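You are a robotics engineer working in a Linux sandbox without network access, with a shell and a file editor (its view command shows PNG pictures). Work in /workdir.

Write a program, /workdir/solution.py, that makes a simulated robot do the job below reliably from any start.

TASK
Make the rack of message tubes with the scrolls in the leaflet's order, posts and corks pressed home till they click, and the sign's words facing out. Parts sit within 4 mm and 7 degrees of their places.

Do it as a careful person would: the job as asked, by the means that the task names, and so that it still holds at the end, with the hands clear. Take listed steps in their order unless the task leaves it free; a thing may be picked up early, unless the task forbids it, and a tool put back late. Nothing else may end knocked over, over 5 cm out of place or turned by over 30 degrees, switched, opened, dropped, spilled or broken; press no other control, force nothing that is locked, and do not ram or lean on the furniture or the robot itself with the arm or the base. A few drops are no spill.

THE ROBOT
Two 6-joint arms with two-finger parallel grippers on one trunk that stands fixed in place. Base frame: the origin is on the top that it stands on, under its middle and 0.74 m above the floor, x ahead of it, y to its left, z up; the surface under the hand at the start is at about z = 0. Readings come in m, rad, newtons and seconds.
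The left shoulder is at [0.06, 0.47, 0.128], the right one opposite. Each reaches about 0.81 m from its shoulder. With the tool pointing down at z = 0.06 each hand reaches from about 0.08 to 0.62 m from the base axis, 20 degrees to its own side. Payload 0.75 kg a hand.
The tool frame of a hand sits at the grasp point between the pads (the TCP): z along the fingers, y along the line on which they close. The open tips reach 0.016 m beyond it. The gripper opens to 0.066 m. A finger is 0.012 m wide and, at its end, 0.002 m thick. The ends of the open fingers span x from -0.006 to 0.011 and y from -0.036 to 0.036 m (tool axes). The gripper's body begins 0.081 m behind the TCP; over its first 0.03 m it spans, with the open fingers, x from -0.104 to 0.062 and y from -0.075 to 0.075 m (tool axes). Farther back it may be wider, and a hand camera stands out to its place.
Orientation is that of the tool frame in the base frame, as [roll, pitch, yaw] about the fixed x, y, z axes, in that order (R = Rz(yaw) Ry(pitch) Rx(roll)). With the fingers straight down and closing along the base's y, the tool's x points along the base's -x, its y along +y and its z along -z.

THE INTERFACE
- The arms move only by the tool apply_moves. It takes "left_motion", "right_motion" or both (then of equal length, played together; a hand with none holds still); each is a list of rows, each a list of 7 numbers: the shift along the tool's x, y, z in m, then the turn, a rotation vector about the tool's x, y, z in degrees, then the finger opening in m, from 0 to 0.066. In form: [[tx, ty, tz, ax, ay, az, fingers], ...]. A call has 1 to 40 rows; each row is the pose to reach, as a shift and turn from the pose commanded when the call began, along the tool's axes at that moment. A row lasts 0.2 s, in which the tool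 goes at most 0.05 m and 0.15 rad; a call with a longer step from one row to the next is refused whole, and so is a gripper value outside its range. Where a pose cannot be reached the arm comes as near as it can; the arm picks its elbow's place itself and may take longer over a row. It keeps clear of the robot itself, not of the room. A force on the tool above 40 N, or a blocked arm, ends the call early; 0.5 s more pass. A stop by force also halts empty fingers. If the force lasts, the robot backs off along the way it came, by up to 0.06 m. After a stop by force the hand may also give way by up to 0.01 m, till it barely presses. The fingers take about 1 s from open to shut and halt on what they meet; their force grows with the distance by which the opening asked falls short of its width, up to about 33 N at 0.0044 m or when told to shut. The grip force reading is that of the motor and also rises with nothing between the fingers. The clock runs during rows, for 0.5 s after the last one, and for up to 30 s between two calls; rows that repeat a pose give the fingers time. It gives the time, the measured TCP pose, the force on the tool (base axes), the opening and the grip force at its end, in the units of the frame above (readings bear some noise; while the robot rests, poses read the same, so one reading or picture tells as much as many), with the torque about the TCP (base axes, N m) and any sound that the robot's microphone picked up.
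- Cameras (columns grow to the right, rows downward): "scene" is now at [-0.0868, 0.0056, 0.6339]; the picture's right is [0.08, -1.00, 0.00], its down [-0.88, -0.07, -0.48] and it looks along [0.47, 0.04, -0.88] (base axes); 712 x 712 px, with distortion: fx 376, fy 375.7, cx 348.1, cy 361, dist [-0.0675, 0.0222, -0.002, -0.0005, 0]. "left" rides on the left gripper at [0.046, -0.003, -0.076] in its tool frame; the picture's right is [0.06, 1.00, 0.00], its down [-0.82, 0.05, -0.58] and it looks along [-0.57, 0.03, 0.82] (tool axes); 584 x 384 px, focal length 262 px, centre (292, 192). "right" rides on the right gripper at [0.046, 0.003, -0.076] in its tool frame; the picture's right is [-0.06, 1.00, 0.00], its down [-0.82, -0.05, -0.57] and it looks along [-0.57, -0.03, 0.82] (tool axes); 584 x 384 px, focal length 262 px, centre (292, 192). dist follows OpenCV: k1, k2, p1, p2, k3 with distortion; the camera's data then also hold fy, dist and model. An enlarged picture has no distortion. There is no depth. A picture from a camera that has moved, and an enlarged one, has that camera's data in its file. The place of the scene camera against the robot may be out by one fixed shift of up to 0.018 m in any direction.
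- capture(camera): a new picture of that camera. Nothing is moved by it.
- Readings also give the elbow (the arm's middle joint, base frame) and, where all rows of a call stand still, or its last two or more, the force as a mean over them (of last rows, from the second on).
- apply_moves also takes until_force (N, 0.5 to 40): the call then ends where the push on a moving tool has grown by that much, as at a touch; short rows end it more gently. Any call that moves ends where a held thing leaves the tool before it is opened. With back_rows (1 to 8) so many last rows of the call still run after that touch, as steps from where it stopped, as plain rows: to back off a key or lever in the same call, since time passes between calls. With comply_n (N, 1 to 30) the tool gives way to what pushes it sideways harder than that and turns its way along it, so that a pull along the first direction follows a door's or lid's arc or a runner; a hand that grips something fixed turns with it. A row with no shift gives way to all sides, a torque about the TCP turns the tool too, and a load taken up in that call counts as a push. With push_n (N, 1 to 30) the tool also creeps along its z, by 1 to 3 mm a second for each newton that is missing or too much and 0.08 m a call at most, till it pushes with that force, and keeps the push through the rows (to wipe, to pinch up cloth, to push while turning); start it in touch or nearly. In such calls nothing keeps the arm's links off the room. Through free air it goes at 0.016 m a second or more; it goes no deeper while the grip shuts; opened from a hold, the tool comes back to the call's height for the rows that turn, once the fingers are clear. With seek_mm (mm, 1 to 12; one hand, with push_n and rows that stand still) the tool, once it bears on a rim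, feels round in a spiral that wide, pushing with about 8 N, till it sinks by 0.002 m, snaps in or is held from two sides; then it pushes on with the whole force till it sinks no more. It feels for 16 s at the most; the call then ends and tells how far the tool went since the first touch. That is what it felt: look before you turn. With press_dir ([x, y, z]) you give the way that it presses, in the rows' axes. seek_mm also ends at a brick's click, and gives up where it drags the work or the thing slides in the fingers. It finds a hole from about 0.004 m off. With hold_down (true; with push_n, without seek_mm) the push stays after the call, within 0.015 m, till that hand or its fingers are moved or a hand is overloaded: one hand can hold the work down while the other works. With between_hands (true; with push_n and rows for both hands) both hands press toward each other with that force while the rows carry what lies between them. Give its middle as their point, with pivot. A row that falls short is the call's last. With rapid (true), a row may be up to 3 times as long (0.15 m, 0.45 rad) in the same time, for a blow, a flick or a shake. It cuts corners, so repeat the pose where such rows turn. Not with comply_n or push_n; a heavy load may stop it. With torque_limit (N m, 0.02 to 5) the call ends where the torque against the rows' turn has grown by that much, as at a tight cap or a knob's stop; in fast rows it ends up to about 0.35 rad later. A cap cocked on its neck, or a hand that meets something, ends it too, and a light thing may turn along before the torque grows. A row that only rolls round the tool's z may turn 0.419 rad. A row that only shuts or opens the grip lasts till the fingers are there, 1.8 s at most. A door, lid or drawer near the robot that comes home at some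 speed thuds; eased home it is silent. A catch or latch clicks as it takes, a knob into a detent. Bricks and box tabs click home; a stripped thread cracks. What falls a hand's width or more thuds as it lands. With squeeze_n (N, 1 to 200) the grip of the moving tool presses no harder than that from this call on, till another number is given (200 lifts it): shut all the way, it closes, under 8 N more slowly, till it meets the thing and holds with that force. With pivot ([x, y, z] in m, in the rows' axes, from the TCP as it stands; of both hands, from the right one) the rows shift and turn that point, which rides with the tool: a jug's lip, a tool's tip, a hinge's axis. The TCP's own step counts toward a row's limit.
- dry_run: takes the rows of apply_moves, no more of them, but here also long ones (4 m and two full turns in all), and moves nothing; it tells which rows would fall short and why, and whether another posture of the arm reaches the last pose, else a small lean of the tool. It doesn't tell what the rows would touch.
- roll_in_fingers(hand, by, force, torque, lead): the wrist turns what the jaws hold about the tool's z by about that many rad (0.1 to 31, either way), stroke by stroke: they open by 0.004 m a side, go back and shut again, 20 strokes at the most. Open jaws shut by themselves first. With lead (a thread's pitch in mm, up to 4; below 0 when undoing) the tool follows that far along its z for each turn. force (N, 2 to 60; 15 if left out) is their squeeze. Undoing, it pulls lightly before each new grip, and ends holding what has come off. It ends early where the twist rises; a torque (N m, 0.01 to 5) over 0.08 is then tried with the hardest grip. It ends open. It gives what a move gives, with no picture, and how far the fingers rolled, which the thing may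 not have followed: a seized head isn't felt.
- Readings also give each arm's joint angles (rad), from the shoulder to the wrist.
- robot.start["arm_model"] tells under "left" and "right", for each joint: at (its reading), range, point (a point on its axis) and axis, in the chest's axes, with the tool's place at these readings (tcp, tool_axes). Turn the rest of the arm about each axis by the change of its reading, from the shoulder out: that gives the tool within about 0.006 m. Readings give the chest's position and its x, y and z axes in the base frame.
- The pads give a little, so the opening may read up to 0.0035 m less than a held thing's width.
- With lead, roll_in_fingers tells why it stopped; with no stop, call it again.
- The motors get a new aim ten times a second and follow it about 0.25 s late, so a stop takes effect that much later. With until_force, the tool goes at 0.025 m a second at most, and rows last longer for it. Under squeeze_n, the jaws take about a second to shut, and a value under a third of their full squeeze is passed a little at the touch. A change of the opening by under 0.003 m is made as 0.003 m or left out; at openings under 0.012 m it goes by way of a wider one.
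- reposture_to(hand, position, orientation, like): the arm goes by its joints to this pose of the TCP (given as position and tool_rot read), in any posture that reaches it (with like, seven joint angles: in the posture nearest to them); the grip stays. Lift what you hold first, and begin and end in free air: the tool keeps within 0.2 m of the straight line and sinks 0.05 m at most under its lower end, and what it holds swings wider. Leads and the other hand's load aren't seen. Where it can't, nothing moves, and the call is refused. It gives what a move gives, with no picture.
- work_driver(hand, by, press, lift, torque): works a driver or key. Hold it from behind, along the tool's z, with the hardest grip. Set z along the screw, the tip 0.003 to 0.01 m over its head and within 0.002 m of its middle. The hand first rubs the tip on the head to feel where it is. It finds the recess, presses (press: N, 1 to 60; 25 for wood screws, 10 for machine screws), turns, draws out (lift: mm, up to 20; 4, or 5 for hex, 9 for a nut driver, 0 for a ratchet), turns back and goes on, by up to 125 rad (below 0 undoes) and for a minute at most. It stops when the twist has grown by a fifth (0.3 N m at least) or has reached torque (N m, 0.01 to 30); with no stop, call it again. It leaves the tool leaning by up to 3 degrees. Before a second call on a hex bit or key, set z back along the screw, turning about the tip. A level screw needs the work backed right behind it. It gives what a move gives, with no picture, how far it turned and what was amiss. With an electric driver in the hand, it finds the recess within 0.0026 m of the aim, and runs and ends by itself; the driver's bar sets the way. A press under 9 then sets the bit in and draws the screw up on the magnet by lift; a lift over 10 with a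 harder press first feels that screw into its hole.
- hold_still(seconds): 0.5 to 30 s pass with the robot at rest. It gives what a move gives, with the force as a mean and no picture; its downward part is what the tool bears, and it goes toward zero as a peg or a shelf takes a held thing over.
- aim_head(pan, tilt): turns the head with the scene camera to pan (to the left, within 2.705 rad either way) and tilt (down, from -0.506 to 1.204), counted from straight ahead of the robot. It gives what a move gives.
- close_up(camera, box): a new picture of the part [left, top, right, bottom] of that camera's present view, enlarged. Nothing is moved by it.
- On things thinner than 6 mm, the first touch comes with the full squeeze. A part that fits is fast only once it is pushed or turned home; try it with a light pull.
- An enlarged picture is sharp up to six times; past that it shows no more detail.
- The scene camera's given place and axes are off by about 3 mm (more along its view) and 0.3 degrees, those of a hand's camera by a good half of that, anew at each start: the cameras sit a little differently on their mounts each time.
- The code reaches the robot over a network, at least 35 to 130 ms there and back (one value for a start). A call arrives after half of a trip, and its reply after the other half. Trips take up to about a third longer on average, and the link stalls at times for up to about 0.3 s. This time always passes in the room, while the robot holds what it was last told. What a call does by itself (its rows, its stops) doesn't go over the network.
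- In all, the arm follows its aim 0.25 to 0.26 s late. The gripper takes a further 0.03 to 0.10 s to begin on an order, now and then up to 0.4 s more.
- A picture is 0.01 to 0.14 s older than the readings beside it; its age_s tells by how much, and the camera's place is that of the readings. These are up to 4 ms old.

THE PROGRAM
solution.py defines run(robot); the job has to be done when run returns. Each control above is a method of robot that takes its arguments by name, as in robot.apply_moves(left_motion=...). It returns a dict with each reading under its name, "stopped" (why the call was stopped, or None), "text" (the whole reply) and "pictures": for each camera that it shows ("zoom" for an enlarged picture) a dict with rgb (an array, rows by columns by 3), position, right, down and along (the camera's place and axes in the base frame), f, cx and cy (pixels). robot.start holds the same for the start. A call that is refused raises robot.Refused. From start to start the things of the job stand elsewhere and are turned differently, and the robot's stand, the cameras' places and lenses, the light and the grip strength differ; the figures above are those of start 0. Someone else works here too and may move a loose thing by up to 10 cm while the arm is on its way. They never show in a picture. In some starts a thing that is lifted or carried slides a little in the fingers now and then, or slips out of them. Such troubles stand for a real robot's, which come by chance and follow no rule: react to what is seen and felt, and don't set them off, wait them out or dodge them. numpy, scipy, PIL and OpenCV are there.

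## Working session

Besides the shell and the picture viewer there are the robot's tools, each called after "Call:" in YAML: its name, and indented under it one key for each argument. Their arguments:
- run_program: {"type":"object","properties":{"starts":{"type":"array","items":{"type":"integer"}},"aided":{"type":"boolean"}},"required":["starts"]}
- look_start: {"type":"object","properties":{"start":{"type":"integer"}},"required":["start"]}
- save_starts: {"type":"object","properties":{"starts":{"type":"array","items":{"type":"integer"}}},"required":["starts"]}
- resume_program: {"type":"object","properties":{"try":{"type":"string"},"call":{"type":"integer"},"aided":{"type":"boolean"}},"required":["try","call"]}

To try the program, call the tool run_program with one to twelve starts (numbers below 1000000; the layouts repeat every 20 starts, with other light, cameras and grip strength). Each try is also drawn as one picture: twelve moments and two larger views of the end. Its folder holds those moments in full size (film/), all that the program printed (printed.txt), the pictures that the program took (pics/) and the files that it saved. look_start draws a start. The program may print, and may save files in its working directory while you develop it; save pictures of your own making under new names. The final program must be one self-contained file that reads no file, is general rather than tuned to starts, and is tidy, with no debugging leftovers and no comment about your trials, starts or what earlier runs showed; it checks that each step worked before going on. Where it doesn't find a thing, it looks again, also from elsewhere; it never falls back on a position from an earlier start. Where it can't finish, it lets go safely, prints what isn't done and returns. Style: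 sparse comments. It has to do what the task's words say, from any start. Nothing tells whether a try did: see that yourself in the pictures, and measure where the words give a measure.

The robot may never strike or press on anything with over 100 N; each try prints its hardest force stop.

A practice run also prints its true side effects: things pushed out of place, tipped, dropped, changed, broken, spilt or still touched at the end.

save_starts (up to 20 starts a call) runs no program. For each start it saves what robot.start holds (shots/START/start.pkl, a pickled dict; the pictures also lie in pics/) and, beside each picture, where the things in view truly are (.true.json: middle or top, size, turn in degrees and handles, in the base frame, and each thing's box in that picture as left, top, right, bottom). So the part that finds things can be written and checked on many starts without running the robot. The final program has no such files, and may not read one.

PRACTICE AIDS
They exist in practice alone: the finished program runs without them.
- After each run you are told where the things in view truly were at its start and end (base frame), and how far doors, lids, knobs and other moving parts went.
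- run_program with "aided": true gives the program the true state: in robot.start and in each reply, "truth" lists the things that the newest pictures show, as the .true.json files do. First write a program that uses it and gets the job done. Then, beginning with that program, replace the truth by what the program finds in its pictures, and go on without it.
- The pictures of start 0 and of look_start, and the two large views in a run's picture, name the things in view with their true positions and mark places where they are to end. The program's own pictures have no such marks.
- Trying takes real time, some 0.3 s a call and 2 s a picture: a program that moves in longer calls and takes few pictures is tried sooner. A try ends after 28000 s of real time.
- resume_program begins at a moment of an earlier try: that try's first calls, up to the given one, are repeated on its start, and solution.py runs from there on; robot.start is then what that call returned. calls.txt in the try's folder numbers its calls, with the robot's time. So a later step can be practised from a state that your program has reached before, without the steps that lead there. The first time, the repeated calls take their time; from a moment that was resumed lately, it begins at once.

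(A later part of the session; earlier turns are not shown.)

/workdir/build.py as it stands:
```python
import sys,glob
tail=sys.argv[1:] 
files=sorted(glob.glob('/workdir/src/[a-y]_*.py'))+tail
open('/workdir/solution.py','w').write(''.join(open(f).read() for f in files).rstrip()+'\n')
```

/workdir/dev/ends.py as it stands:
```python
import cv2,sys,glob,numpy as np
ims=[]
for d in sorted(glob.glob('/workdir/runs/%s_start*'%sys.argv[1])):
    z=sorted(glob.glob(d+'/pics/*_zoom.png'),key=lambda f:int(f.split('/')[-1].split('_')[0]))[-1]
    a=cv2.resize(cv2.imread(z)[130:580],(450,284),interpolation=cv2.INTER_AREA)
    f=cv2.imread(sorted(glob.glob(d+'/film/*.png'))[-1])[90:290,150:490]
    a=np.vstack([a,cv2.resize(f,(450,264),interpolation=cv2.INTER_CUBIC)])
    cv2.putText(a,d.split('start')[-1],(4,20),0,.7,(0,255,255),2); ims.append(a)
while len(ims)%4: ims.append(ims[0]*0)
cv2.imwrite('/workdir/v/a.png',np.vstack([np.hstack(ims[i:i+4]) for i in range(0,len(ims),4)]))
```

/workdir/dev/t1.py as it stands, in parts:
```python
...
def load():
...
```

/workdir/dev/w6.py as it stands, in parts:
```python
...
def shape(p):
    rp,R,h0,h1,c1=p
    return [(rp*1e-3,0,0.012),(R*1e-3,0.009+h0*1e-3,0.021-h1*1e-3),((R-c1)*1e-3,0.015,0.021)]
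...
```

View /workdir/v/a.png

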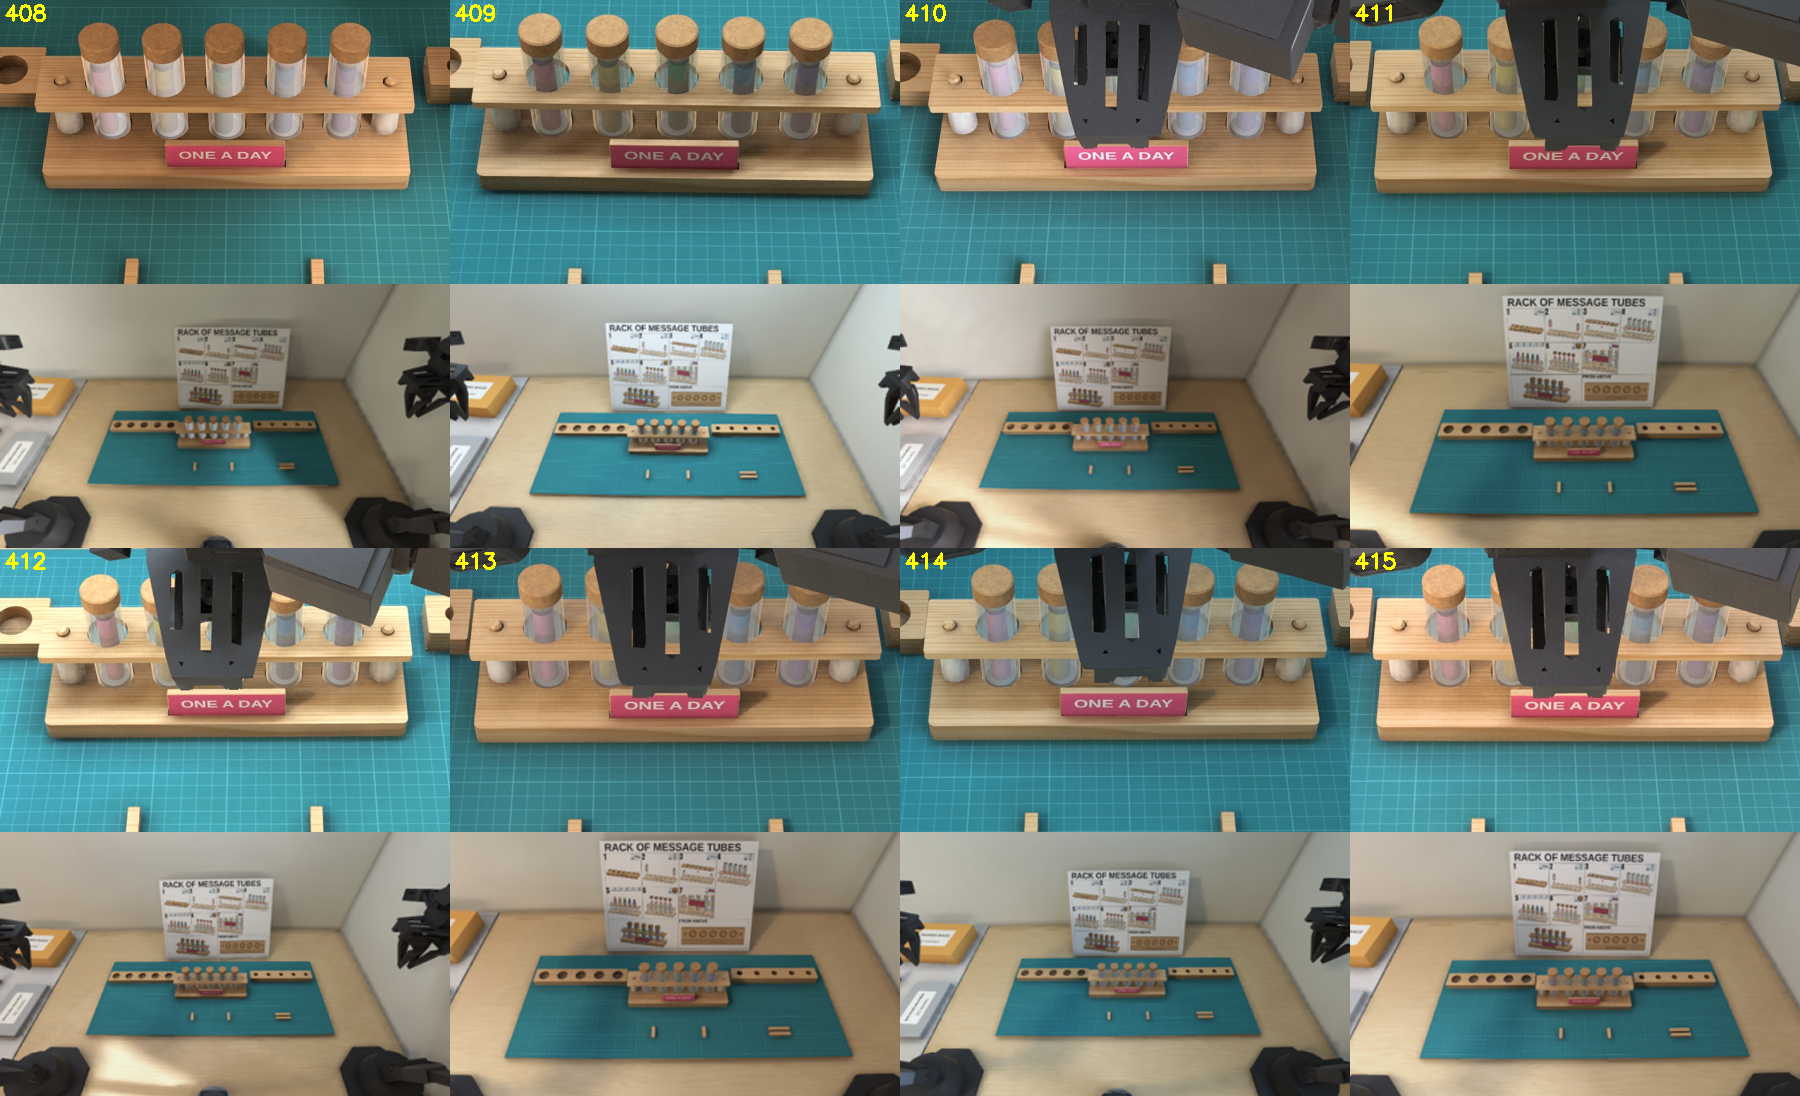

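Call:
run_program:
  starts: [416,417,418,419,420,421,422,423]

```text
start 416: the program ran to its end; ended at 1008 s after 738 calls; force stops 0; side effects: none; picture: runs/089_start416/film.png
truly, at the start (base frame, m): rack top plate middle [0.27, -0.035, 0.021], turned -90.0 degrees; message tube middle [0.399, 0.246, 0.053], turned -113.0 degrees; pink message scroll middle [0.437, -0.342, 0.046], turned -90.0 degrees; message tube middle [0.338, 0.271, 0.053], turned 38.0 degrees; yellow message scroll middle [0.437, -0.201, 0.046], turned -90.0 degrees; message tube middle [0.398, 0.427, 0.012], turned 163.0 degrees; green message scroll middle [0.437, -0.389, 0.046], turned -90.0 degrees; message tube middle [0.494, 0.092, 0.053], turned -140.0 degrees; blue message scroll middle [0.437, -0.248, 0.046], turned -90.0 degrees; message tube middle [0.437, 0.125, 0.056], turned -90.0 degrees; purple message scroll middle [0.437, -0.295, 0.046], turned -90.0 degrees; rack sign middle [0.27, -0.275, 0.025], turned -90.0 degrees; rack post middle [0.302, 0.136, 0.019], turned -46.0 degrees; rack post middle [0.168, 0.178, 0.009], turned 179.0 degrees; cork stopper middle [0.478, 0.375, 0.011], turned -115.0 degrees; cork stopper middle [0.371, 0.195, 0.021], turned 17.0 degrees
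truly, at the end (base frame, m): rack top plate middle [0.389, -0.035, 0.069], turned -90.0 degrees; message tube middle [0.389, 0.005, 0.063], turned -144.0 degrees; pink message scroll middle [0.391, 0.045, 0.057], turned -40.0 degrees; message tube middle [0.389, -0.035, 0.063], turned 17.0 degrees; yellow message scroll middle [0.39, 0.006, 0.057], turned -44.0 degrees; message tube middle [0.389, 0.046, 0.063], turned 37.0 degrees; green message scroll middle [0.39, -0.036, 0.057], turned -78.0 degrees; message tube middle [0.39, -0.075, 0.063], turned -162.0 degrees; blue message scroll middle [0.389, -0.076, 0.057], turned -72.0 degrees; message tube middle [0.389, -0.114, 0.063], turned -99.0 degrees; purple message scroll middle [0.389, -0.115, 0.057], turned -80.0 degrees; rack sign middle [0.355, -0.035, 0.035], turned -90.0 degrees; rack post middle [0.388, -0.145, 0.051], turned -105.0 degrees; rack post middle [0.389, 0.075, 0.051], turned -85.0 degrees; cork stopper middle [0.389, -0.035, 0.107], turned -86.0 degrees; cork stopper middle [0.389, 0.046, 0.107], turned -3.0 degrees

start 417: the program ran to its end; ended at 930 s after 666 calls; force stops 0; side effects: none; picture: runs/089_start417/film.png
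truly, at the start (base frame, m): rack top plate middle [0.27, 0.015, 0.021], turned -90.0 degrees; message tube middle [0.527, 0.468, 0.012], turned 176.0 degrees; pink message scroll middle [0.437, -0.292, 0.046], turned -90.0 degrees; message tube middle [0.434, 0.468, 0.012], turned 0.0 degrees; yellow message scroll middle [0.437, -0.151, 0.046], turned -90.0 degrees; message tube middle [0.344, 0.413, 0.053], turned -117.0 degrees; green message scroll middle [0.437, -0.339, 0.046], turned -90.0 degrees; message tube middle [0.399, 0.225, 0.053], turned -113.0 degrees; blue message scroll middle [0.437, -0.198, 0.046], turned -90.0 degrees; message tube middle [0.487, 0.146, 0.053], turned -147.0 degrees; purple message scroll middle [0.437, -0.245, 0.046], turned -90.0 degrees; rack sign middle [0.27, -0.225, 0.025], turned -90.0 degrees; rack post middle [0.187, 0.097, 0.013], turned 118.0 degrees; rack post middle [0.212, 0.297, 0.019], turned 161.0 degrees; cork stopper middle [0.385, 0.303, 0.021], turned 20.0 degrees; cork stopper middle [0.52, 0.294, 0.021], turned 70.0 degrees
truly, at the end (base frame, m): rack top plate middle [0.39, 0.015, 0.069], turned -90.0 degrees; message tube middle [0.388, 0.055, 0.063], turned -65.0 degrees; pink message scroll middle [0.387, 0.095, 0.057], turned -53.0 degrees; message tube middle [0.388, 0.094, 0.063], turned -174.0 degrees; yellow message scroll middle [0.39, 0.055, 0.057], turned -60.0 degrees; message tube middle [0.388, 0.015, 0.063], turned -168.0 degrees; green message scroll middle [0.39, 0.014, 0.057], turned -47.0 degrees; message tube middle [0.389, -0.025, 0.063], turned -133.0 degrees; blue message scroll middle [0.389, -0.026, 0.057], turned -55.0 degrees; message tube middle [0.389, -0.065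, 0.063], turned -167.0 degrees; purple message scroll middle [0.388, -0.066, 0.057], turned -80.0 degrees; rack sign middle [0.355, 0.016, 0.035], turned -90.0 degrees; rack post middle [0.389, -0.095, 0.051], turned -157.0 degrees; rack post middle [0.389, 0.125, 0.051], turned 5.0 degrees; cork stopper middle [0.388, 0.055, 0.107], turned -19.0 degrees; cork stopper middle [0.388, 0.094, 0.107], turned 40.0 degrees

start 418: the program ran to its end; ended at 997 s after 715 calls; force stops 0; side effects: none; picture: runs/089_start418/film.png
truly, at the start (base frame, m): rack top plate middle [0.22, 0.015, 0.021], turned -90.0 degrees; message tube middle [0.434, 0.363, 0.053], turned 150.0 degrees; pink message scroll middle [0.387, -0.292, 0.046], turned -90.0 degrees; message tube middle [0.29, 0.307, 0.053], turned 58.0 degrees; yellow message scroll middle [0.387, -0.151, 0.046], turned -90.0 degrees; message tube middle [0.352, 0.27, 0.053], turned 57.0 degrees; green message scroll middle [0.387, -0.339, 0.046], turned -90.0 degrees; message tube middle [0.305, 0.182, 0.053], turned 116.0 degrees; blue message scroll middle [0.387, -0.198, 0.046], turned -90.0 degrees; message tube middle [0.428, 0.216, 0.053], turned 106.0 degrees; purple message scroll middle [0.387, -0.245, 0.046], turned -90.0 degrees; rack sign middle [0.22, -0.225, 0.025], turned -90.0 degrees; rack post middle [0.146, 0.306, 0.016], turned 143.0 degrees; rack post middle [0.167, 0.052, 0.019], turned -165.0 degrees; cork stopper middle [0.379, 0.425, 0.011], turned 48.0 degrees; cork stopper middle [0.269, 0.251, 0.021], turned -124.0 degrees
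truly, at the end (base frame, m): rack top plate middle [0.339, 0.014, 0.069], turned -90.0 degrees; message tube middle [0.339, 0.095, 0.063], turned 103.0 degrees; pink message scroll middle [0.337, 0.095, 0.057], turned -61.0 degrees; message tube middle [0.338, 0.014, 0.063], turned 29.0 degrees; yellow message scroll middle [0.337, 0.055, 0.057], turned -61.0 degrees; message tube middle [0.338, 0.055, 0.063], turned 17.0 degrees; green message scroll middle [0.338, 0.016, 0.057], turned -56.0 degrees; message tube middle [0.339, -0.066, 0.063], turned 106.0 degrees; blue message scroll middle [0.337, -0.023, 0.057], turned -90.0 degrees; message tube middle [0.339, -0.026, 0.063], turned 76.0 degrees; purple message scroll middle [0.338, -0.066, 0.057], turned -97.0 degrees; rack sign middle [0.305, 0.016, 0.035], turned -90.0 degrees; rack post middle [0.339, 0.125, 0.051], turned -7.0 degrees; rack post middle [0.339, -0.095, 0.051], turned 135.0 degrees; cork stopper middle [0.338, 0.055, 0.107], turned 40.0 degrees; cork stopper middle [0.339, 0.095, 0.107], turned -114.0 degrees
setback: no cork is to be seen

start 419: the program ran to its end; ended at 939 s after 699 calls; force stops 0; side effects: none; picture: runs/089_start419/film.png
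truly, at the start (base frame, m): rack top plate middle [0.27, 0.015, 0.021], turned -90.0 degrees; message tube middle [0.321, 0.412, 0.053], turned 175.0 degrees; pink message scroll middle [0.437, -0.292, 0.046], turned -90.0 degrees; message tube middle [0.364, 0.253, 0.053], turned 73.0 degrees; yellow message scroll middle [0.437, -0.151, 0.046], turned -90.0 degrees; message tube middle [0.394, 0.316, 0.053], turned 6.0 degrees; green message scroll middle [0.437, -0.339, 0.046], turned -90.0 degrees; message tube middle [0.476, 0.081, 0.053], turned 39.0 degrees; blue message scroll middle [0.437, -0.198, 0.046], turned -90.0 degrees; message tube middle [0.472, 0.128, 0.053], turned 169.0 degrees; purple message scroll middle [0.437, -0.245, 0.046], turned -90.0 degrees; rack sign middle [0.27, -0.225, 0.025], turned -90.0 degrees; rack post middle [0.262, 0.254, 0.019], turned -156.0 degrees; rack post middle [0.226, 0.25, 0.019], turned 0.0 degrees; cork stopper middle [0.521, 0.365, 0.021], turned 136.0 degrees; cork stopper middle [0.502, 0.286, 0.021], turned 18.0 degrees
truly, at the end (base frame, m): rack top plate middle [0.391, 0.015, 0.069], turned -90.0 degrees; message tube middle [0.39, 0.096, 0.063], turned 134.0 degrees; pink message scroll middle [0.391, 0.097, 0.057], turned 60.0 degrees; message tube middle [0.39, 0.015, 0.063], turned 44.0 degrees; yellow message scroll middle [0.391, 0.055, 0.057], turned -61.0 degrees; message tube middle [0.39, 0.056, 0.063], turned -34.0 degrees; green message scroll middle [0.39, 0.016, 0.057], turned -43.0 degrees; message tube middle [0.391, -0.025, 0.063], turned 29.0 degrees; blue message scroll middle [0.392, -0.026, 0.057], turned -47.0 degrees; message tube middle [0.391, -0.065, 0.063], turned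 148.0 degrees; purple message scroll middle [0.392, -0.064, 0.057], turned -91.0 degrees; rack sign middle [0.357, 0.015, 0.035], turned -90.0 degrees; rack post middle [0.391, -0.095, 0.051], turned -74.0 degrees; rack post middle [0.39, 0.125, 0.051], turned -55.0 degrees; cork stopper middle [0.39, 0.096, 0.107], turned 108.0 degrees; cork stopper middle [0.39, 0.056, 0.107], turned -23.0 degrees
setback: the fingers missed the post

start 420: the program ran to its end; ended at 937 s after 692 calls; force stops 0; side effects: none; picture: runs/089_start420/film.png
truly, at the start (base frame, m): rack top plate middle [0.27, 0.015, 0.021], turned -90.0 degrees; message tube middle [0.475, 0.343, 0.053], turned 100.0 degrees; pink message scroll middle [0.437, -0.292, 0.046], turned -90.0 degrees; message tube middle [0.507, 0.474, 0.012], turned -176.0 degrees; yellow message scroll middle [0.437, -0.151, 0.046], turned -90.0 degrees; message tube middle [0.396, 0.298, 0.053], turned 178.0 degrees; green message scroll middle [0.437, -0.339, 0.046], turned -90.0 degrees; message tube middle [0.509, 0.118, 0.053], turned 161.0 degrees; blue message scroll middle [0.437, -0.198, 0.046], turned -90.0 degrees; message tube middle [0.481, 0.172, 0.053], turned -111.0 degrees; purple message scroll middle [0.437, -0.245, 0.046], turned -90.0 degrees; rack sign middle [0.27, -0.225, 0.025], turned -90.0 degrees; rack post middle [0.185, 0.107, 0.011], turned -71.0 degrees; rack post middle [0.27, 0.388, 0.019], turned 162.0 degrees; cork stopper middle [0.389, 0.345, 0.021], turned -18.0 degrees; cork stopper middle [0.514, 0.279, 0.021], turned 39.0 degrees
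truly, at the end (base frame, m): rack top plate middle [0.389, 0.015, 0.069], turned -90.0 degrees; message tube middle [0.389, 0.055, 0.063], turned 59.0 degrees; pink message scroll middle [0.389, 0.096, 0.057], turned 60.0 degrees; message tube middle [0.389, 0.096, 0.063], turned 3.0 degrees; yellow message scroll middle [0.389, 0.056, 0.057], turned -60.0 degrees; message tube middle [0.389, 0.015, 0.063], turned 149.0 degrees; green message scroll middle [0.389, 0.016, 0.057], turned -48.0 degrees; message tube middle [0.389, -0.025, 0.063], turned 152.0 degrees; blue message scroll middle [0.389, -0.027, 0.057], turned -56.0 degrees; message tube middle [0.389, -0.065, 0.063], turned -142.0 degrees; purple message scroll middle [0.389, -0.065, 0.057], turned -81.0 degrees; rack sign middle [0.355, 0.014, 0.035], turned -90.0 degrees; rack post middle [0.388, -0.095, 0.051], turned -156.0 degrees; rack post middle [0.389, 0.125, 0.051], turned -55.0 degrees; cork stopper middle [0.389, 0.055, 0.107], turned -68.0 degrees; cork stopper middle [0.389, 0.096, 0.107], turned -11.0 degrees

start 421: the program ran to its end; ended at 931 s after 703 calls; force stops 0; side effects: none; picture: runs/089_start421/film.png
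truly, at the start (base frame, m): rack top plate middle [0.27, 0.015, 0.021], turned -90.0 degrees; message tube middle [0.371, 0.306, 0.053], turned -169.0 degrees; pink message scroll middle [0.437, -0.292, 0.046], turned -90.0 degrees; message tube middle [0.489, 0.397, 0.053], turned 82.0 degrees; yellow message scroll middle [0.437, -0.151, 0.046], turned -90.0 degrees; message tube middle [0.351, 0.247, 0.053], turned 26.0 degrees; green message scroll middle [0.437, -0.339, 0.046], turned -90.0 degrees; message tube middle [0.483, 0.153, 0.053], turned 164.0 degrees; blue message scroll middle [0.437, -0.198, 0.046], turned -90.0 degrees; message tube middle [0.5, 0.091, 0.053], turned 12.0 degrees; purple message scroll middle [0.437, -0.245, 0.046], turned -90.0 degrees; rack sign middle [0.27, -0.225, 0.025], turned -90.0 degrees; rack post middle [0.277, 0.167, 0.019], turned 40.0 degrees; rack post middle [0.268, 0.212, 0.019], turned 153.0 degrees; cork stopper middle [0.501, 0.347, 0.021], turned 47.0 degrees; cork stopper middle [0.351, 0.386, 0.021], turned 54.0 degrees
truly, at the end (base frame, m): rack top plate middle [0.389, 0.015, 0.069], turned -90.0 degrees; message tube middle [0.389, -0.025, 0.063], turned 161.0 degrees; pink message scroll middle [0.389, 0.095, 0.057], turned 61.0 degrees; message tube middle [0.387, 0.055, 0.063], turned 44.0 degrees; yellow message scroll middle [0.389, 0.055, 0.057], turned -59.0 degrees; message tube middle [0.388, 0.015, 0.063], turned 7.0 degrees; green message scroll middle [0.39, 0.017, 0.057], turned -50.0 degrees; message tube middle [0.389, -0.065, 0.063], turned 145.0 degrees; blue message scroll middle [0.389, -0.026, 0.057], turned -49.0 degrees; message tube middle [0.387, 0.095, 0.063], turned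 2.0 degrees; purple message scroll middle [0.39, -0.065, 0.057], turned -79.0 degrees; rack sign middle [0.354, 0.014, 0.035], turned -90.0 degrees; rack post middle [0.387, 0.125, 0.051], turned 54.0 degrees; rack post middle [0.389, -0.095, 0.051], turned 134.0 degrees; cork stopper middle [0.387, 0.055, 0.107], turned 7.0 degrees; cork stopper middle [0.387, 0.095, 0.107], turned 34.0 degrees
setback: the cork is not where it was

start 422: the program ran to its end; ended at 1586 s after 1101 calls; force stops 0; side effects: none; picture: runs/089_start422/film.png
truly, at the start (base frame, m): rack top plate middle [0.27, 0.015, 0.021], turned -90.0 degrees; message tube middle [0.393, 0.255, 0.053], turned 24.0 degrees; pink message scroll middle [0.437, -0.292, 0.046], turned -90.0 degrees; message tube middle [0.493, 0.249, 0.053], turned 39.0 degrees; yellow message scroll middle [0.437, -0.151, 0.046], turned -90.0 degrees; message tube middle [0.379, 0.465, 0.012], turned -1.0 degrees; green message scroll middle [0.437, -0.339, 0.046], turned -90.0 degrees; message tube middle [0.497, 0.142, 0.053], turned -62.0 degrees; blue message scroll middle [0.437, -0.198, 0.046], turned -90.0 degrees; message tube middle [0.483, -0.015, 0.053], turned -2.0 degrees; purple message scroll middle [0.437, -0.245, 0.046], turned -90.0 degrees; rack sign middle [0.27, -0.225, 0.025], turned -90.0 degrees; rack post middle [0.217, -0.036, 0.019], turned -6.0 degrees; rack post middle [0.192, 0.014, 0.014], turned -150.0 degrees; cork stopper middle [0.51, 0.402, 0.021], turned 40.0 degrees; cork stopper middle [0.386, 0.334, 0.021], turned 17.0 degrees
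truly, at the end (base frame, m): rack top plate middle [0.39, 0.015, 0.069], turned -90.0 degrees; message tube middle [0.39, 0.015, 0.063], turned -6.0 degrees; pink message scroll middle [0.389, 0.096, 0.057], turned 67.0 degrees; message tube middle [0.39, -0.024, 0.063], turned 9.0 degrees; yellow message scroll middle [0.39, 0.054, 0.057], turned -60.0 degrees; message tube middle [0.39, 0.094, 0.063], turned 45.0 degrees; green message scroll middle [0.39, 0.016, 0.057], turned -36.0 degrees; message tube middle [0.39, 0.056, 0.063], turned -93.0 degrees; blue message scroll middle [0.39, -0.026, 0.057], turned -50.0 degrees; message tube middle [0.389, -0.066, 0.063], turned -3.0 degrees; purple message scroll middle [0.389, -0.067, 0.057], turned -97.0 degrees; rack sign middle [0.356, 0.015, 0.035], turned -90.0 degrees; rack post middle [0.389, 0.125, 0.051], turned -97.0 degrees; rack post middle [0.389, -0.095, 0.051], turned 108.0 degrees; cork stopper middle [0.39, 0.094, 0.107], turned 17.0 degrees; cork stopper middle [0.39, 0.056, 0.107], turned -24.0 degrees
setback: stopped in row 12 (left hand): the held thing left the tool; the commanded pose is now the measured one
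setback: stopped in row 9 (left hand): the held thing left the tool; the commanded pose is now the measured one
setback: the base is not where it was
setback: the scroll didn't go into its tube, which may be upside down

start 423: the program ran to its end; ended at 1266 s after 901 calls; force stops 0; side effects: none; picture: runs/089_start423/film.png
truly, at the start (base frame, m): rack top plate middle [0.27, 0.015, 0.021], turned -90.0 degrees; message tube middle [0.491, 0.413, 0.053], turned 81.0 degrees; pink message scroll middle [0.437, -0.292, 0.046], turned -90.0 degrees; message tube middle [0.585, 0.303, 0.012], turned 84.0 degrees; yellow message scroll middle [0.437, -0.151, 0.046], turned -90.0 degrees; message tube middle [0.325, 0.308, 0.053], turned -26.0 degrees; green message scroll middle [0.437, -0.339, 0.046], turned -90.0 degrees; message tube middle [0.49, 0.114, 0.053], turned -2.0 degrees; blue message scroll middle [0.437, -0.198, 0.046], turned -90.0 degrees; message tube middle [0.447, 0.119, 0.053], turned -109.0 degrees; purple message scroll middle [0.437, -0.245, 0.046], turned -90.0 degrees; rack sign middle [0.27, -0.225, 0.025], turned -90.0 degrees; rack post middle [0.214, 0.102, 0.019], turned -5.0 degrees; rack post middle [0.238, 0.318, 0.019], turned -140.0 degrees; cork stopper middle [0.346, 0.376, 0.021], turned -38.0 degrees; cork stopper middle [0.392, 0.29, 0.021], turned 95.0 degrees
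truly, at the end (base frame, m): rack top plate middle [0.388, 0.015, 0.069], turned -90.0 degrees; message tube middle [0.388, 0.015, 0.063], turned 31.0 degrees; pink message scroll middle [0.39, 0.095, 0.057], turned 45.0 degrees; message tube middle [0.387, 0.095, 0.063], turned -30.0 degrees; yellow message scroll middle [0.388, 0.053, 0.057], turned -58.0 degrees; message tube middle [0.388, -0.065, 0.063], turned -57.0 degrees; green message scroll middle [0.388, 0.015, 0.057], turned -48.0 degrees; message tube middle [0.388, 0.056, 0.063], turned -12.0 degrees; blue message scroll middle [0.39, -0.026, 0.057], turned -49.0 degrees; message tube middle [0.389, -0.025, 0.063], turned -131.0 degrees; purple message scroll middle [0.389, -0.067, 0.057], turned -81.0 degrees; rack sign middle [0.354, 0.016, 0.035], turned -90.0 degrees; rack post middle [0.388, 0.125, 0.051], turned 35.0 degrees; rack post middle [0.388, -0.095, 0.051], turned 140.0 degrees; cork stopper middle [0.387, 0.095, 0.107], turned -38.0 degrees; cork stopper middle [0.388, 0.015, 0.107], turned 48.0 degrees
setback: the scroll didn't go into its tube, which may be upside down
setback: the fingers missed the scroll
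```

```bash
cd /workdir; python3 dev/ends.py 089
```

```text
(no output)
```

View /workdir/v/a.png

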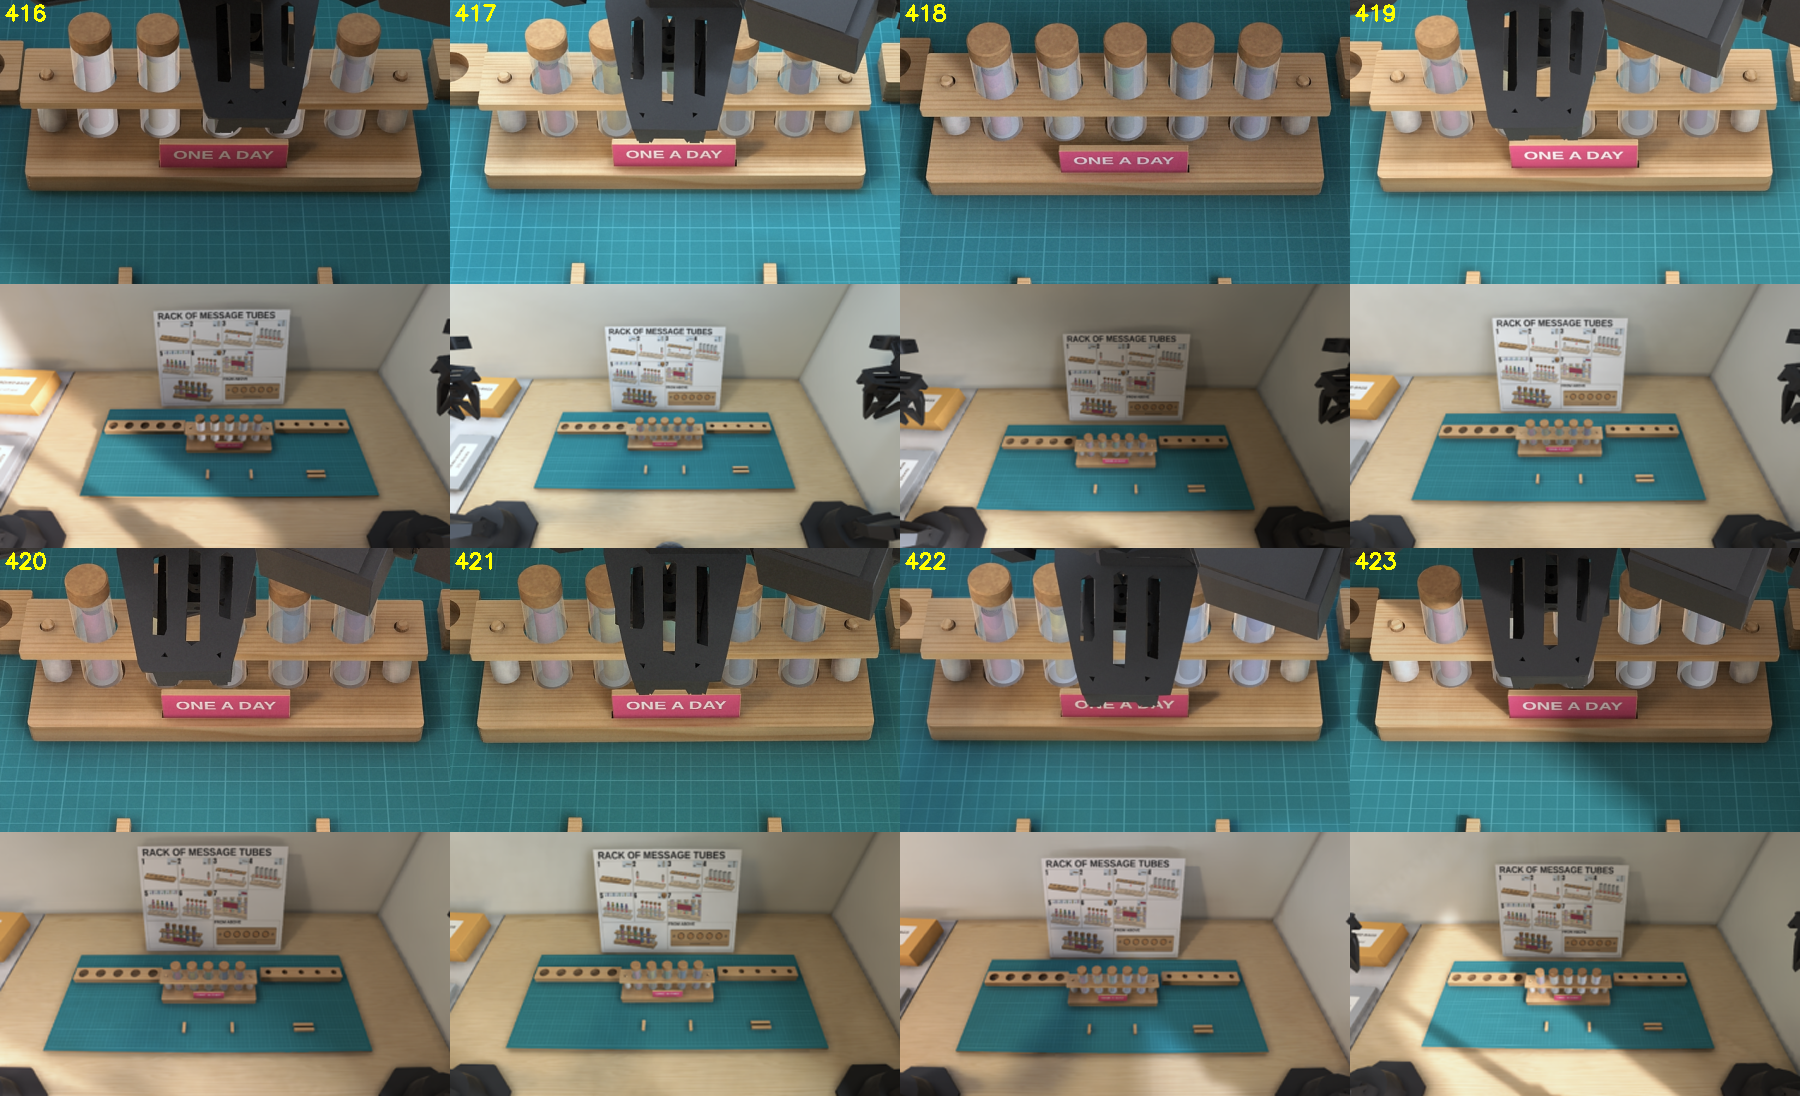

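```bash
cd /workdir; python3 build.py dev/devtail.py
```

```text
(no output)
```

Call:
run_program:
  starts: [422,423,409,418]
  aided: true

```text
start 422: the program ran to its end; ended at 1076 s after 757 calls; force stops 0; side effects: none; picture: runs/090_start422/film.png
truly, at the start (base frame, m): rack top plate middle [0.27, 0.015, 0.021], turned -90.0 degrees; message tube middle [0.393, 0.255, 0.053], turned 24.0 degrees; pink message scroll middle [0.437, -0.292, 0.046], turned -90.0 degrees; message tube middle [0.493, 0.249, 0.053], turned 39.0 degrees; yellow message scroll middle [0.437, -0.151, 0.046], turned -90.0 degrees; message tube middle [0.379, 0.465, 0.012], turned -1.0 degrees; green message scroll middle [0.437, -0.339, 0.046], turned -90.0 degrees; message tube middle [0.497, 0.142, 0.053], turned -62.0 degrees; blue message scroll middle [0.437, -0.198, 0.046], turned -90.0 degrees; message tube middle [0.483, -0.015, 0.053], turned -2.0 degrees; purple message scroll middle [0.437, -0.245, 0.046], turned -90.0 degrees; rack sign middle [0.27, -0.225, 0.025], turned -90.0 degrees; rack post middle [0.217, -0.036, 0.019], turned -6.0 degrees; rack post middle [0.192, 0.014, 0.014], turned -150.0 degrees; cork stopper middle [0.51, 0.402, 0.021], turned 40.0 degrees; cork stopper middle [0.386, 0.334, 0.021], turned 17.0 degrees
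truly, at the end (base frame, m): rack top plate middle [0.389, 0.014, 0.069], turned -90.0 degrees; message tube middle [0.388, 0.014, 0.063], turned -6.0 degrees; pink message scroll middle [0.389, 0.094, 0.057], turned 60.0 degrees; message tube middle [0.389, -0.025, 0.063], turned 9.0 degrees; yellow message scroll middle [0.39, 0.054, 0.057], turned -61.0 degrees; message tube middle [0.388, 0.094, 0.063], turned -174.0 degrees; green message scroll middle [0.389, 0.015, 0.057], turned -45.0 degrees; message tube middle [0.388, 0.055, 0.063], turned -93.0 degrees; blue message scroll middle [0.39, -0.025, 0.057], turned -46.0 degrees; message tube middle [0.388, -0.066, 0.063], turned 5.0 degrees; purple message scroll middle [0.387, -0.064, 0.057], turned -98.0 degrees; rack sign middle [0.355, 0.014, 0.035], turned -90.0 degrees; rack post middle [0.389, 0.124, 0.051], turned -97.0 degrees; rack post middle [0.388, -0.096, 0.051], turned 103.0 degrees; cork stopper middle [0.388, 0.094, 0.107], turned 20.0 degrees; cork stopper middle [0.388, 0.055, 0.107], turned -9.0 degrees
setback: the cork is not where it was

start 423: the program ran to its end; ended at 1044 s after 750 calls; force stops 0; side effects: none; picture: runs/090_start423/film.png
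truly, at the start (base frame, m): rack top plate middle [0.27, 0.015, 0.021], turned -90.0 degrees; message tube middle [0.491, 0.413, 0.053], turned 81.0 degrees; pink message scroll middle [0.437, -0.292, 0.046], turned -90.0 degrees; message tube middle [0.585, 0.303, 0.012], turned 84.0 degrees; yellow message scroll middle [0.437, -0.151, 0.046], turned -90.0 degrees; message tube middle [0.325, 0.308, 0.053], turned -26.0 degrees; green message scroll middle [0.437, -0.339, 0.046], turned -90.0 degrees; message tube middle [0.49, 0.114, 0.053], turned -2.0 degrees; blue message scroll middle [0.437, -0.198, 0.046], turned -90.0 degrees; message tube middle [0.447, 0.119, 0.053], turned -109.0 degrees; purple message scroll middle [0.437, -0.245, 0.046], turned -90.0 degrees; rack sign middle [0.27, -0.225, 0.025], turned -90.0 degrees; rack post middle [0.214, 0.102, 0.019], turned -5.0 degrees; rack post middle [0.238, 0.318, 0.019], turned -140.0 degrees; cork stopper middle [0.346, 0.376, 0.021], turned -38.0 degrees; cork stopper middle [0.392, 0.29, 0.021], turned 95.0 degrees
truly, at the end (base frame, m): rack top plate middle [0.389, 0.016, 0.069], turned -90.0 degrees; message tube middle [0.388, 0.017, 0.063], turned 31.0 degrees; pink message scroll middle [0.391, 0.096, 0.057], turned 61.0 degrees; message tube middle [0.388, 0.097, 0.063], turned -101.0 degrees; yellow message scroll middle [0.39, 0.055, 0.057], turned -60.0 degrees; message tube middle [0.39, -0.064, 0.063], turned -57.0 degrees; green message scroll middle [0.388, 0.016, 0.057], turned -44.0 degrees; message tube middle [0.388, 0.056, 0.063], turned -12.0 degrees; blue message scroll middle [0.39, -0.025, 0.057], turned -55.0 degrees; message tube middle [0.39, -0.024, 0.063],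 turned -130.0 degrees; purple message scroll middle [0.391, -0.066, 0.057], turned -80.0 degrees; rack sign middle [0.355, 0.016, 0.035], turned -90.0 degrees; rack post middle [0.388, 0.126, 0.051], turned 34.0 degrees; rack post middle [0.389, -0.094, 0.051], turned 136.0 degrees; cork stopper middle [0.388, 0.097, 0.107], turned -76.0 degrees; cork stopper middle [0.388, 0.017, 0.107], turned 37.0 degrees
setback: the tube is held the wrong way round

start 409: the program ran to its end; ended at 1111 s after 765 calls; force stops 0; side effects: none; picture: runs/090_start409/film.png
truly, at the start (base frame, m): rack top plate middle [0.27, 0.015, 0.021], turned -90.0 degrees; message tube middle [0.577, 0.259, 0.012], turned -95.0 degrees; pink message scroll middle [0.437, -0.292, 0.046], turned -90.0 degrees; message tube middle [0.32, 0.429, 0.043], turned -52.0 degrees; yellow message scroll middle [0.437, -0.151, 0.046], turned -90.0 degrees; message tube middle [0.583, 0.329, 0.012], turned 90.0 degrees; green message scroll middle [0.437, -0.339, 0.046], turned -90.0 degrees; message tube middle [0.508, 0.199, 0.053], turned 150.0 degrees; blue message scroll middle [0.437, -0.198, 0.046], turned -90.0 degrees; message tube middle [0.398, 0.204, 0.053], turned 42.0 degrees; purple message scroll middle [0.437, -0.245, 0.046], turned -90.0 degrees; rack sign middle [0.27, -0.225, 0.025], turned -90.0 degrees; rack post middle [0.167, 0.254, 0.009], turned 170.0 degrees; rack post middle [0.258, 0.315, 0.019], turned 58.0 degrees; cork stopper middle [0.363, 0.317, 0.021], turned 38.0 degrees; cork stopper middle [0.325, 0.271, 0.021], turned 105.0 degrees
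truly, at the end (base frame, m): rack top plate middle [0.39, 0.015, 0.069], turned -90.0 degrees; message tube middle [0.389, 0.095, 0.063], turned 139.0 degrees; pink message scroll middle [0.388, 0.094, 0.057], turned 43.0 degrees; message tube middle [0.389, 0.016, 0.063], turned -101.0 degrees; yellow message scroll middle [0.392, 0.054, 0.057], turned -79.0 degrees; message tube middle [0.389, 0.056, 0.063], turned -41.0 degrees; green message scroll middle [0.388, 0.016, 0.057], turned -45.0 degrees; message tube middle [0.389, -0.025, 0.063], turned 121.0 degrees; blue message scroll middle [0.388, -0.024, 0.057], turned -55.0 degrees; message tube middle [0.39, -0.065, 0.063], turned 20.0 degrees; purple message scroll middle [0.387, -0.065, 0.057], turned -80.0 degrees; rack sign middle [0.355, 0.016, 0.035], turned -90.0 degrees; rack post middle [0.389, 0.126, 0.051], turned 6.0 degrees; rack post middle [0.39, -0.094, 0.051], turned 135.0 degrees; cork stopper middle [0.389, 0.095, 0.107], turned 29.0 degrees; cork stopper middle [0.389, 0.056, 0.107], turned 86.0 degrees
setback: stopped in row 10 (left hand): the held thing left the tool; the commanded pose is now the measured one

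start 418: the program ran to its end; ended at 1229 s after 771 calls; force stops 0; side effects: none; picture: runs/090_start418/film.png
truly, at the start (base frame, m): rack top plate middle [0.22, 0.015, 0.021], turned -90.0 degrees; message tube middle [0.434, 0.363, 0.053], turned 150.0 degrees; pink message scroll middle [0.387, -0.292, 0.046], turned -90.0 degrees; message tube middle [0.29, 0.307, 0.053], turned 58.0 degrees; yellow message scroll middle [0.387, -0.151, 0.046], turned -90.0 degrees; message tube middle [0.352, 0.27, 0.053], turned 57.0 degrees; green message scroll middle [0.387, -0.339, 0.046], turned -90.0 degrees; message tube middle [0.305, 0.182, 0.053], turned 116.0 degrees; blue message scroll middle [0.387, -0.198, 0.046], turned -90.0 degrees; message tube middle [0.428, 0.216, 0.053], turned 106.0 degrees; purple message scroll middle [0.387, -0.245, 0.046], turned -90.0 degrees; rack sign middle [0.22, -0.225, 0.025], turned -90.0 degrees; rack post middle [0.146, 0.306, 0.016], turned 143.0 degrees; rack post middle [0.167, 0.052, 0.019], turned -165.0 degrees; cork stopper middle [0.379, 0.425, 0.011], turned 48.0 degrees; cork stopper middle [0.269, 0.251, 0.021], turned -124.0 degrees
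truly, at the end (base frame, m): rack top plate middle [0.336, 0.02, 0.069], turned -90.0 degrees; message tube middle [0.337, 0.099, 0.063], turned 109.0 degrees; pink message scroll middle [0.336, 0.099, 0.057], turned -61.0 degrees; message tube middle [0.335, 0.019, 0.063], turned 18.0 degrees; yellow message scroll middle [0.336, 0.062, 0.057], turned -59.0 degrees; message tube middle [0.336, 0.06, 0.063], turned 29.0 degrees; green message scroll middle [0.336, 0.02, 0.057], turned -56.0 degrees; message tube middle [0.337, -0.061, 0.063], turned 114.0 degrees; blue message scroll middle [0.336, -0.019, 0.057], turned -90.0 degrees; message tube middle [0.336, -0.021, 0.063], turned 77.0 degrees; purple message scroll middle [0.335, -0.061, 0.057], turned -98.0 degrees; rack sign middle [0.22, -0.225, 0.025], turned -90.0 degrees; rack post middle [0.337, 0.129, 0.051], turned -10.0 degrees; rack post middle [0.337, -0.091, 0.051], turned 134.0 degrees; cork stopper middle [0.336, 0.06, 0.107], turned 6.0 degrees; cork stopper middle [0.337, 0.099, 0.107], turned -134.0 degrees
setback: no cork is to be seen
setback: the cork is not where it was
setback: the cork is not where it was
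setback: the cork can't be gripped as it is needed
setback: the cork is not where it was
setback: the cork is not where it was
not done: too many setbacks; still to mount: 1 x cork, 1 x sign
```

```bash
cd /workdir; grep -E "SURVEY|SETBACK|STEP 19|STEP 18|STEP 3 " runs/090_start418/notes.txt | cut -c1-260; sed -n '/STEP 19/,$p' runs/090_start418/notes.txt | grep -E "PLAN|r7|ENDS cork|SETBACK" | cut -c1-170 | head -50; python3 - <<'EOF'
import pickle
L=pickle.load(open('/workdir/runs/090_start418/log.pkl','rb'))
last=None
for i,e in enumerate(L):
    t=e[2].get('truth')
    if t:
        c=[(x['centre'],x.get('tilt')) for x in t if 'cork' in x['name']]
        if len(c)>2 and c!=last: print(i,c); last=c
EOF
```

```text
[40] SURVEY t[ 37 255  52]:1.20 t[-25 292  53]:1.16 t[-10 167  52]:1.00 t[113 201  52]:1.00 t[119 347  53]:0.97 p[-148   37   19]:1.30 p[-168  292   16]:0.95 c[ 151 -266   20]:1.34 c[  13 -211   20]:1.34 c[-46 236  20]:1.33 c[ 64 411  10]:1.19 c[172 -74  10]:0
[519] STEP 18 cork -0.04
[557] STEP 19 cork -0.08
[557] SETBACK no cork is to be seen
[592] SURVEY c[ 172 -162   12]:0.71
[596] SETBACK the cork is not where it was
[629] SURVEY c[ 57 371  20]:0.79
[634] SETBACK the cork lies otherwise than it seemed
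[639] SETBACK the cork is not where it was
[677] SURVEY c[ 70 357  20]:0.68
[677] SETBACK the cork can't be gripped as it is needed
[715] SURVEY c[ 84 380  21]:0.66
[720] SETBACK the cork is not where it was
[757] SURVEY c[ 78 370  20]:0.71
[762] SETBACK the cork lies otherwise than it seemed
[767] SETBACK the cork is not where it was
[557] SETBACK no cork is to be seen
[592] ENDS cork up 1.0 0.1 0.18 
[592] ENDS cork up 1.0 0.1 0.197 
[592] ENDS cork up -0.0 0 0.111 
[592] ENDS cork up -0.0 0 0.0355 
[592] ENDS cork up 1.0 0.1 0.18 
[592] ENDS cork up 1.0 0.1 0.195 
[592] PLAN cork cost 57 right from [ 172.  -162.2   11.7] up -0.0 pitch 135 (array([-75.1, 161.1,  22.5]), 0) cpu 2.0
[596]   fit cork r7 [ -0.5  -0.8   0.6 120.9  57.3 -63.6] 0.229 
[596]   fit cork r7 [   5.2   -5.8   -0.6  -12.6   -4.8 -138.7] 0.18 
[596] ENDS cork up -0.1 0.0355 0.0842 
[596] SETBACK the cork is not where it was
[629] ENDS cork up 1.0 0.1 0.205 
[629] ENDS cork up 1.0 0.1 0.207 
[629] ENDS cork up 1.0 0.1 0.209 
[629] ENDS cork up 0.0 0 0.0864 
[629] ENDS cork up 1.0 0.1 0.202 
[629] ENDS cork up -0.5 0 0.064 FLIPPED
[629] PLAN cork cost 2.59 left from [ 56.7 371.   20.4] up 1.0 pitch 22 goal cpu 0.2
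[634]   fit cork r7 [ 2.8  5.5  0.1 -0.1 -0.1 -0. ] 0.271 
[634]   fit cork r7 [-3.9  3.4 -0.   0.   0.3 -0. ] 0.169 
[634] ENDS cork up 1.0 0.207 0.202 
[634] SETBACK the cork lies otherwise than it seemed
[635] PLAN cork cost 7.68 left from [ 75.6 378.9  18.9] up 0.5 pitch -45 (array([-130.,  120.,   10.]), 1) cpu 1.4
[639]   fit cork r7 [  6.2   1.8   4.7  11.7 -33.2 -56.2] 0.359 
[639]   fit cork r7 [  -2.2    5.1    5.7 -148.    34.3   58.3] 0.27 
[639] ENDS cork up 0.5 0.202 0.189 
[639] SETBACK the cork is not where it was
[677] ENDS cork up -0.2 0 0.134 
[677] ENDS cork up 0.0 0 0.0977 
[677] ENDS cork up 0.7 0 0.0676 
[677] ENDS cork up 1.0 0.1 0.319 
[677] ENDS cork up 1.0 0.1 0.0604 
[677] PLAN none cork
[677] PLAN none cork
[677] PLAN none cork
[677] PLAN none cork
[677] SETBACK the cork can't be gripped as it is needed
[715] ENDS cork up 0.6 0 0.108 
[715] ENDS cork up -0.0 0 0.0119 FLIPPED
[715] ENDS cork up -0.6 0 0.0349 FLIPPED
[715] ENDS cork up 0.0 0 0.221 
[715] ENDS cork up 1.0 0.1 0.118 
[715] PLAN cork cost 4.04 left from [ 84.4 380.1  21.2] up 0.6 pitch 32 goal cpu 1.5
[720]   fit cork r7 [ -2.5  -2.    0.3 151.6 117.9 183.9] 0.313 
[720]   fit cork r7 [ -0.3   2.5   3.2 196.7  19.1  78.6] 0.185 
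[720] ENDS cork up 0.5 0.108 0.228 
[720] SETBACK the cork is not where it was
[757] ENDS cork up 1.0 0.1 0.222 
[757] ENDS cork up 0.0 0 0.0326 
```

```bash
cd /workdir; grep -E "SURVEY" runs/090_start418/notes.txt | head -1; grep -E "PLAN cork|STEP 1[5-9]|STEP 3" runs/090_start418/notes.txt | cut -c1-170 | head -24; python3 - <<'EOF'
import cv2,numpy as np,glob
d='/workdir/runs/090_start418/'
a=cv2.imread(d+'o0040s.jpg'); b=cv2.imread(d+'o0592s.jpg'); print(a.shape,b.shape)
k=1500/a.shape[1]
a=cv2.resize(a,None,fx=k,fy=k,interpolation=cv2.INTER_AREA); b=cv2.resize(b,(a.shape[1],a.shape[0]),interpolation=cv2.INTER_AREA)
cv2.imwrite('/workdir/v/a.png',np.vstack([a,b]))
EOF
```

```text
[40] SURVEY t[ 37 255  52]:1.20 t[-25 292  53]:1.16 t[-10 167  52]:1.00 t[113 201  52]:1.00 t[119 347  53]:0.97 p[-148   37   19]:1.30 p[-168  292   16]:0.95 c[ 151 -266   20]:1.34 c[  13 -211   20]:1.34 c[-46 236  20]:1.33 c[ 64 411  10]:1.19 c[172 -74  10]:0.66
[125] STEP 3
[400] STEP 15 cork 0.08
[400] PLAN cork cost 0.816 left from [-46.2 235.8  20.3] up 1.0 pitch 0 goal cpu 0.5
[440] STEP 16 cork 0.04
[440] PLAN cork cost 0.914 left from [ 63.6 410.6  10. ] up 1.0 pitch 0 goal cpu 0.3
[481] STEP 17 cork 0
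[481] PLAN cork cost 1.28 right from [ 150.6 -265.7   20.4] up 1.0 pitch 12 goal cpu 0.3
[519] STEP 18 cork -0.04
[519] PLAN cork cost 0.878 right from [  12.7 -210.8   20.3] up 1.0 pitch 12 goal cpu 0.2
[557] STEP 19 cork -0.08
[592] PLAN cork cost 57 right from [ 172.  -162.2   11.7] up -0.0 pitch 135 (array([-75.1, 161.1,  22.5]), 0) cpu 2.0
[629] PLAN cork cost 2.59 left from [ 56.7 371.   20.4] up 1.0 pitch 22 goal cpu 0.2
[635] PLAN cork cost 7.68 left from [ 75.6 378.9  18.9] up 0.5 pitch -45 (array([-130.,  120.,   10.]), 1) cpu 1.4
[715] PLAN cork cost 4.04 left from [ 84.4 380.1  21.2] up 0.6 pitch 32 goal cpu 1.5
[757] PLAN cork cost 3.21 left from [ 78.5 370.1  20.3] up 1.0 pitch 22 goal cpu 0.2
[763] PLAN cork cost 5.54 left from [ 66.2 379.4  20.2] up 0.5 pitch 42 goal cpu 1.5
(716, 1711, 3) (714, 1705, 3)
```

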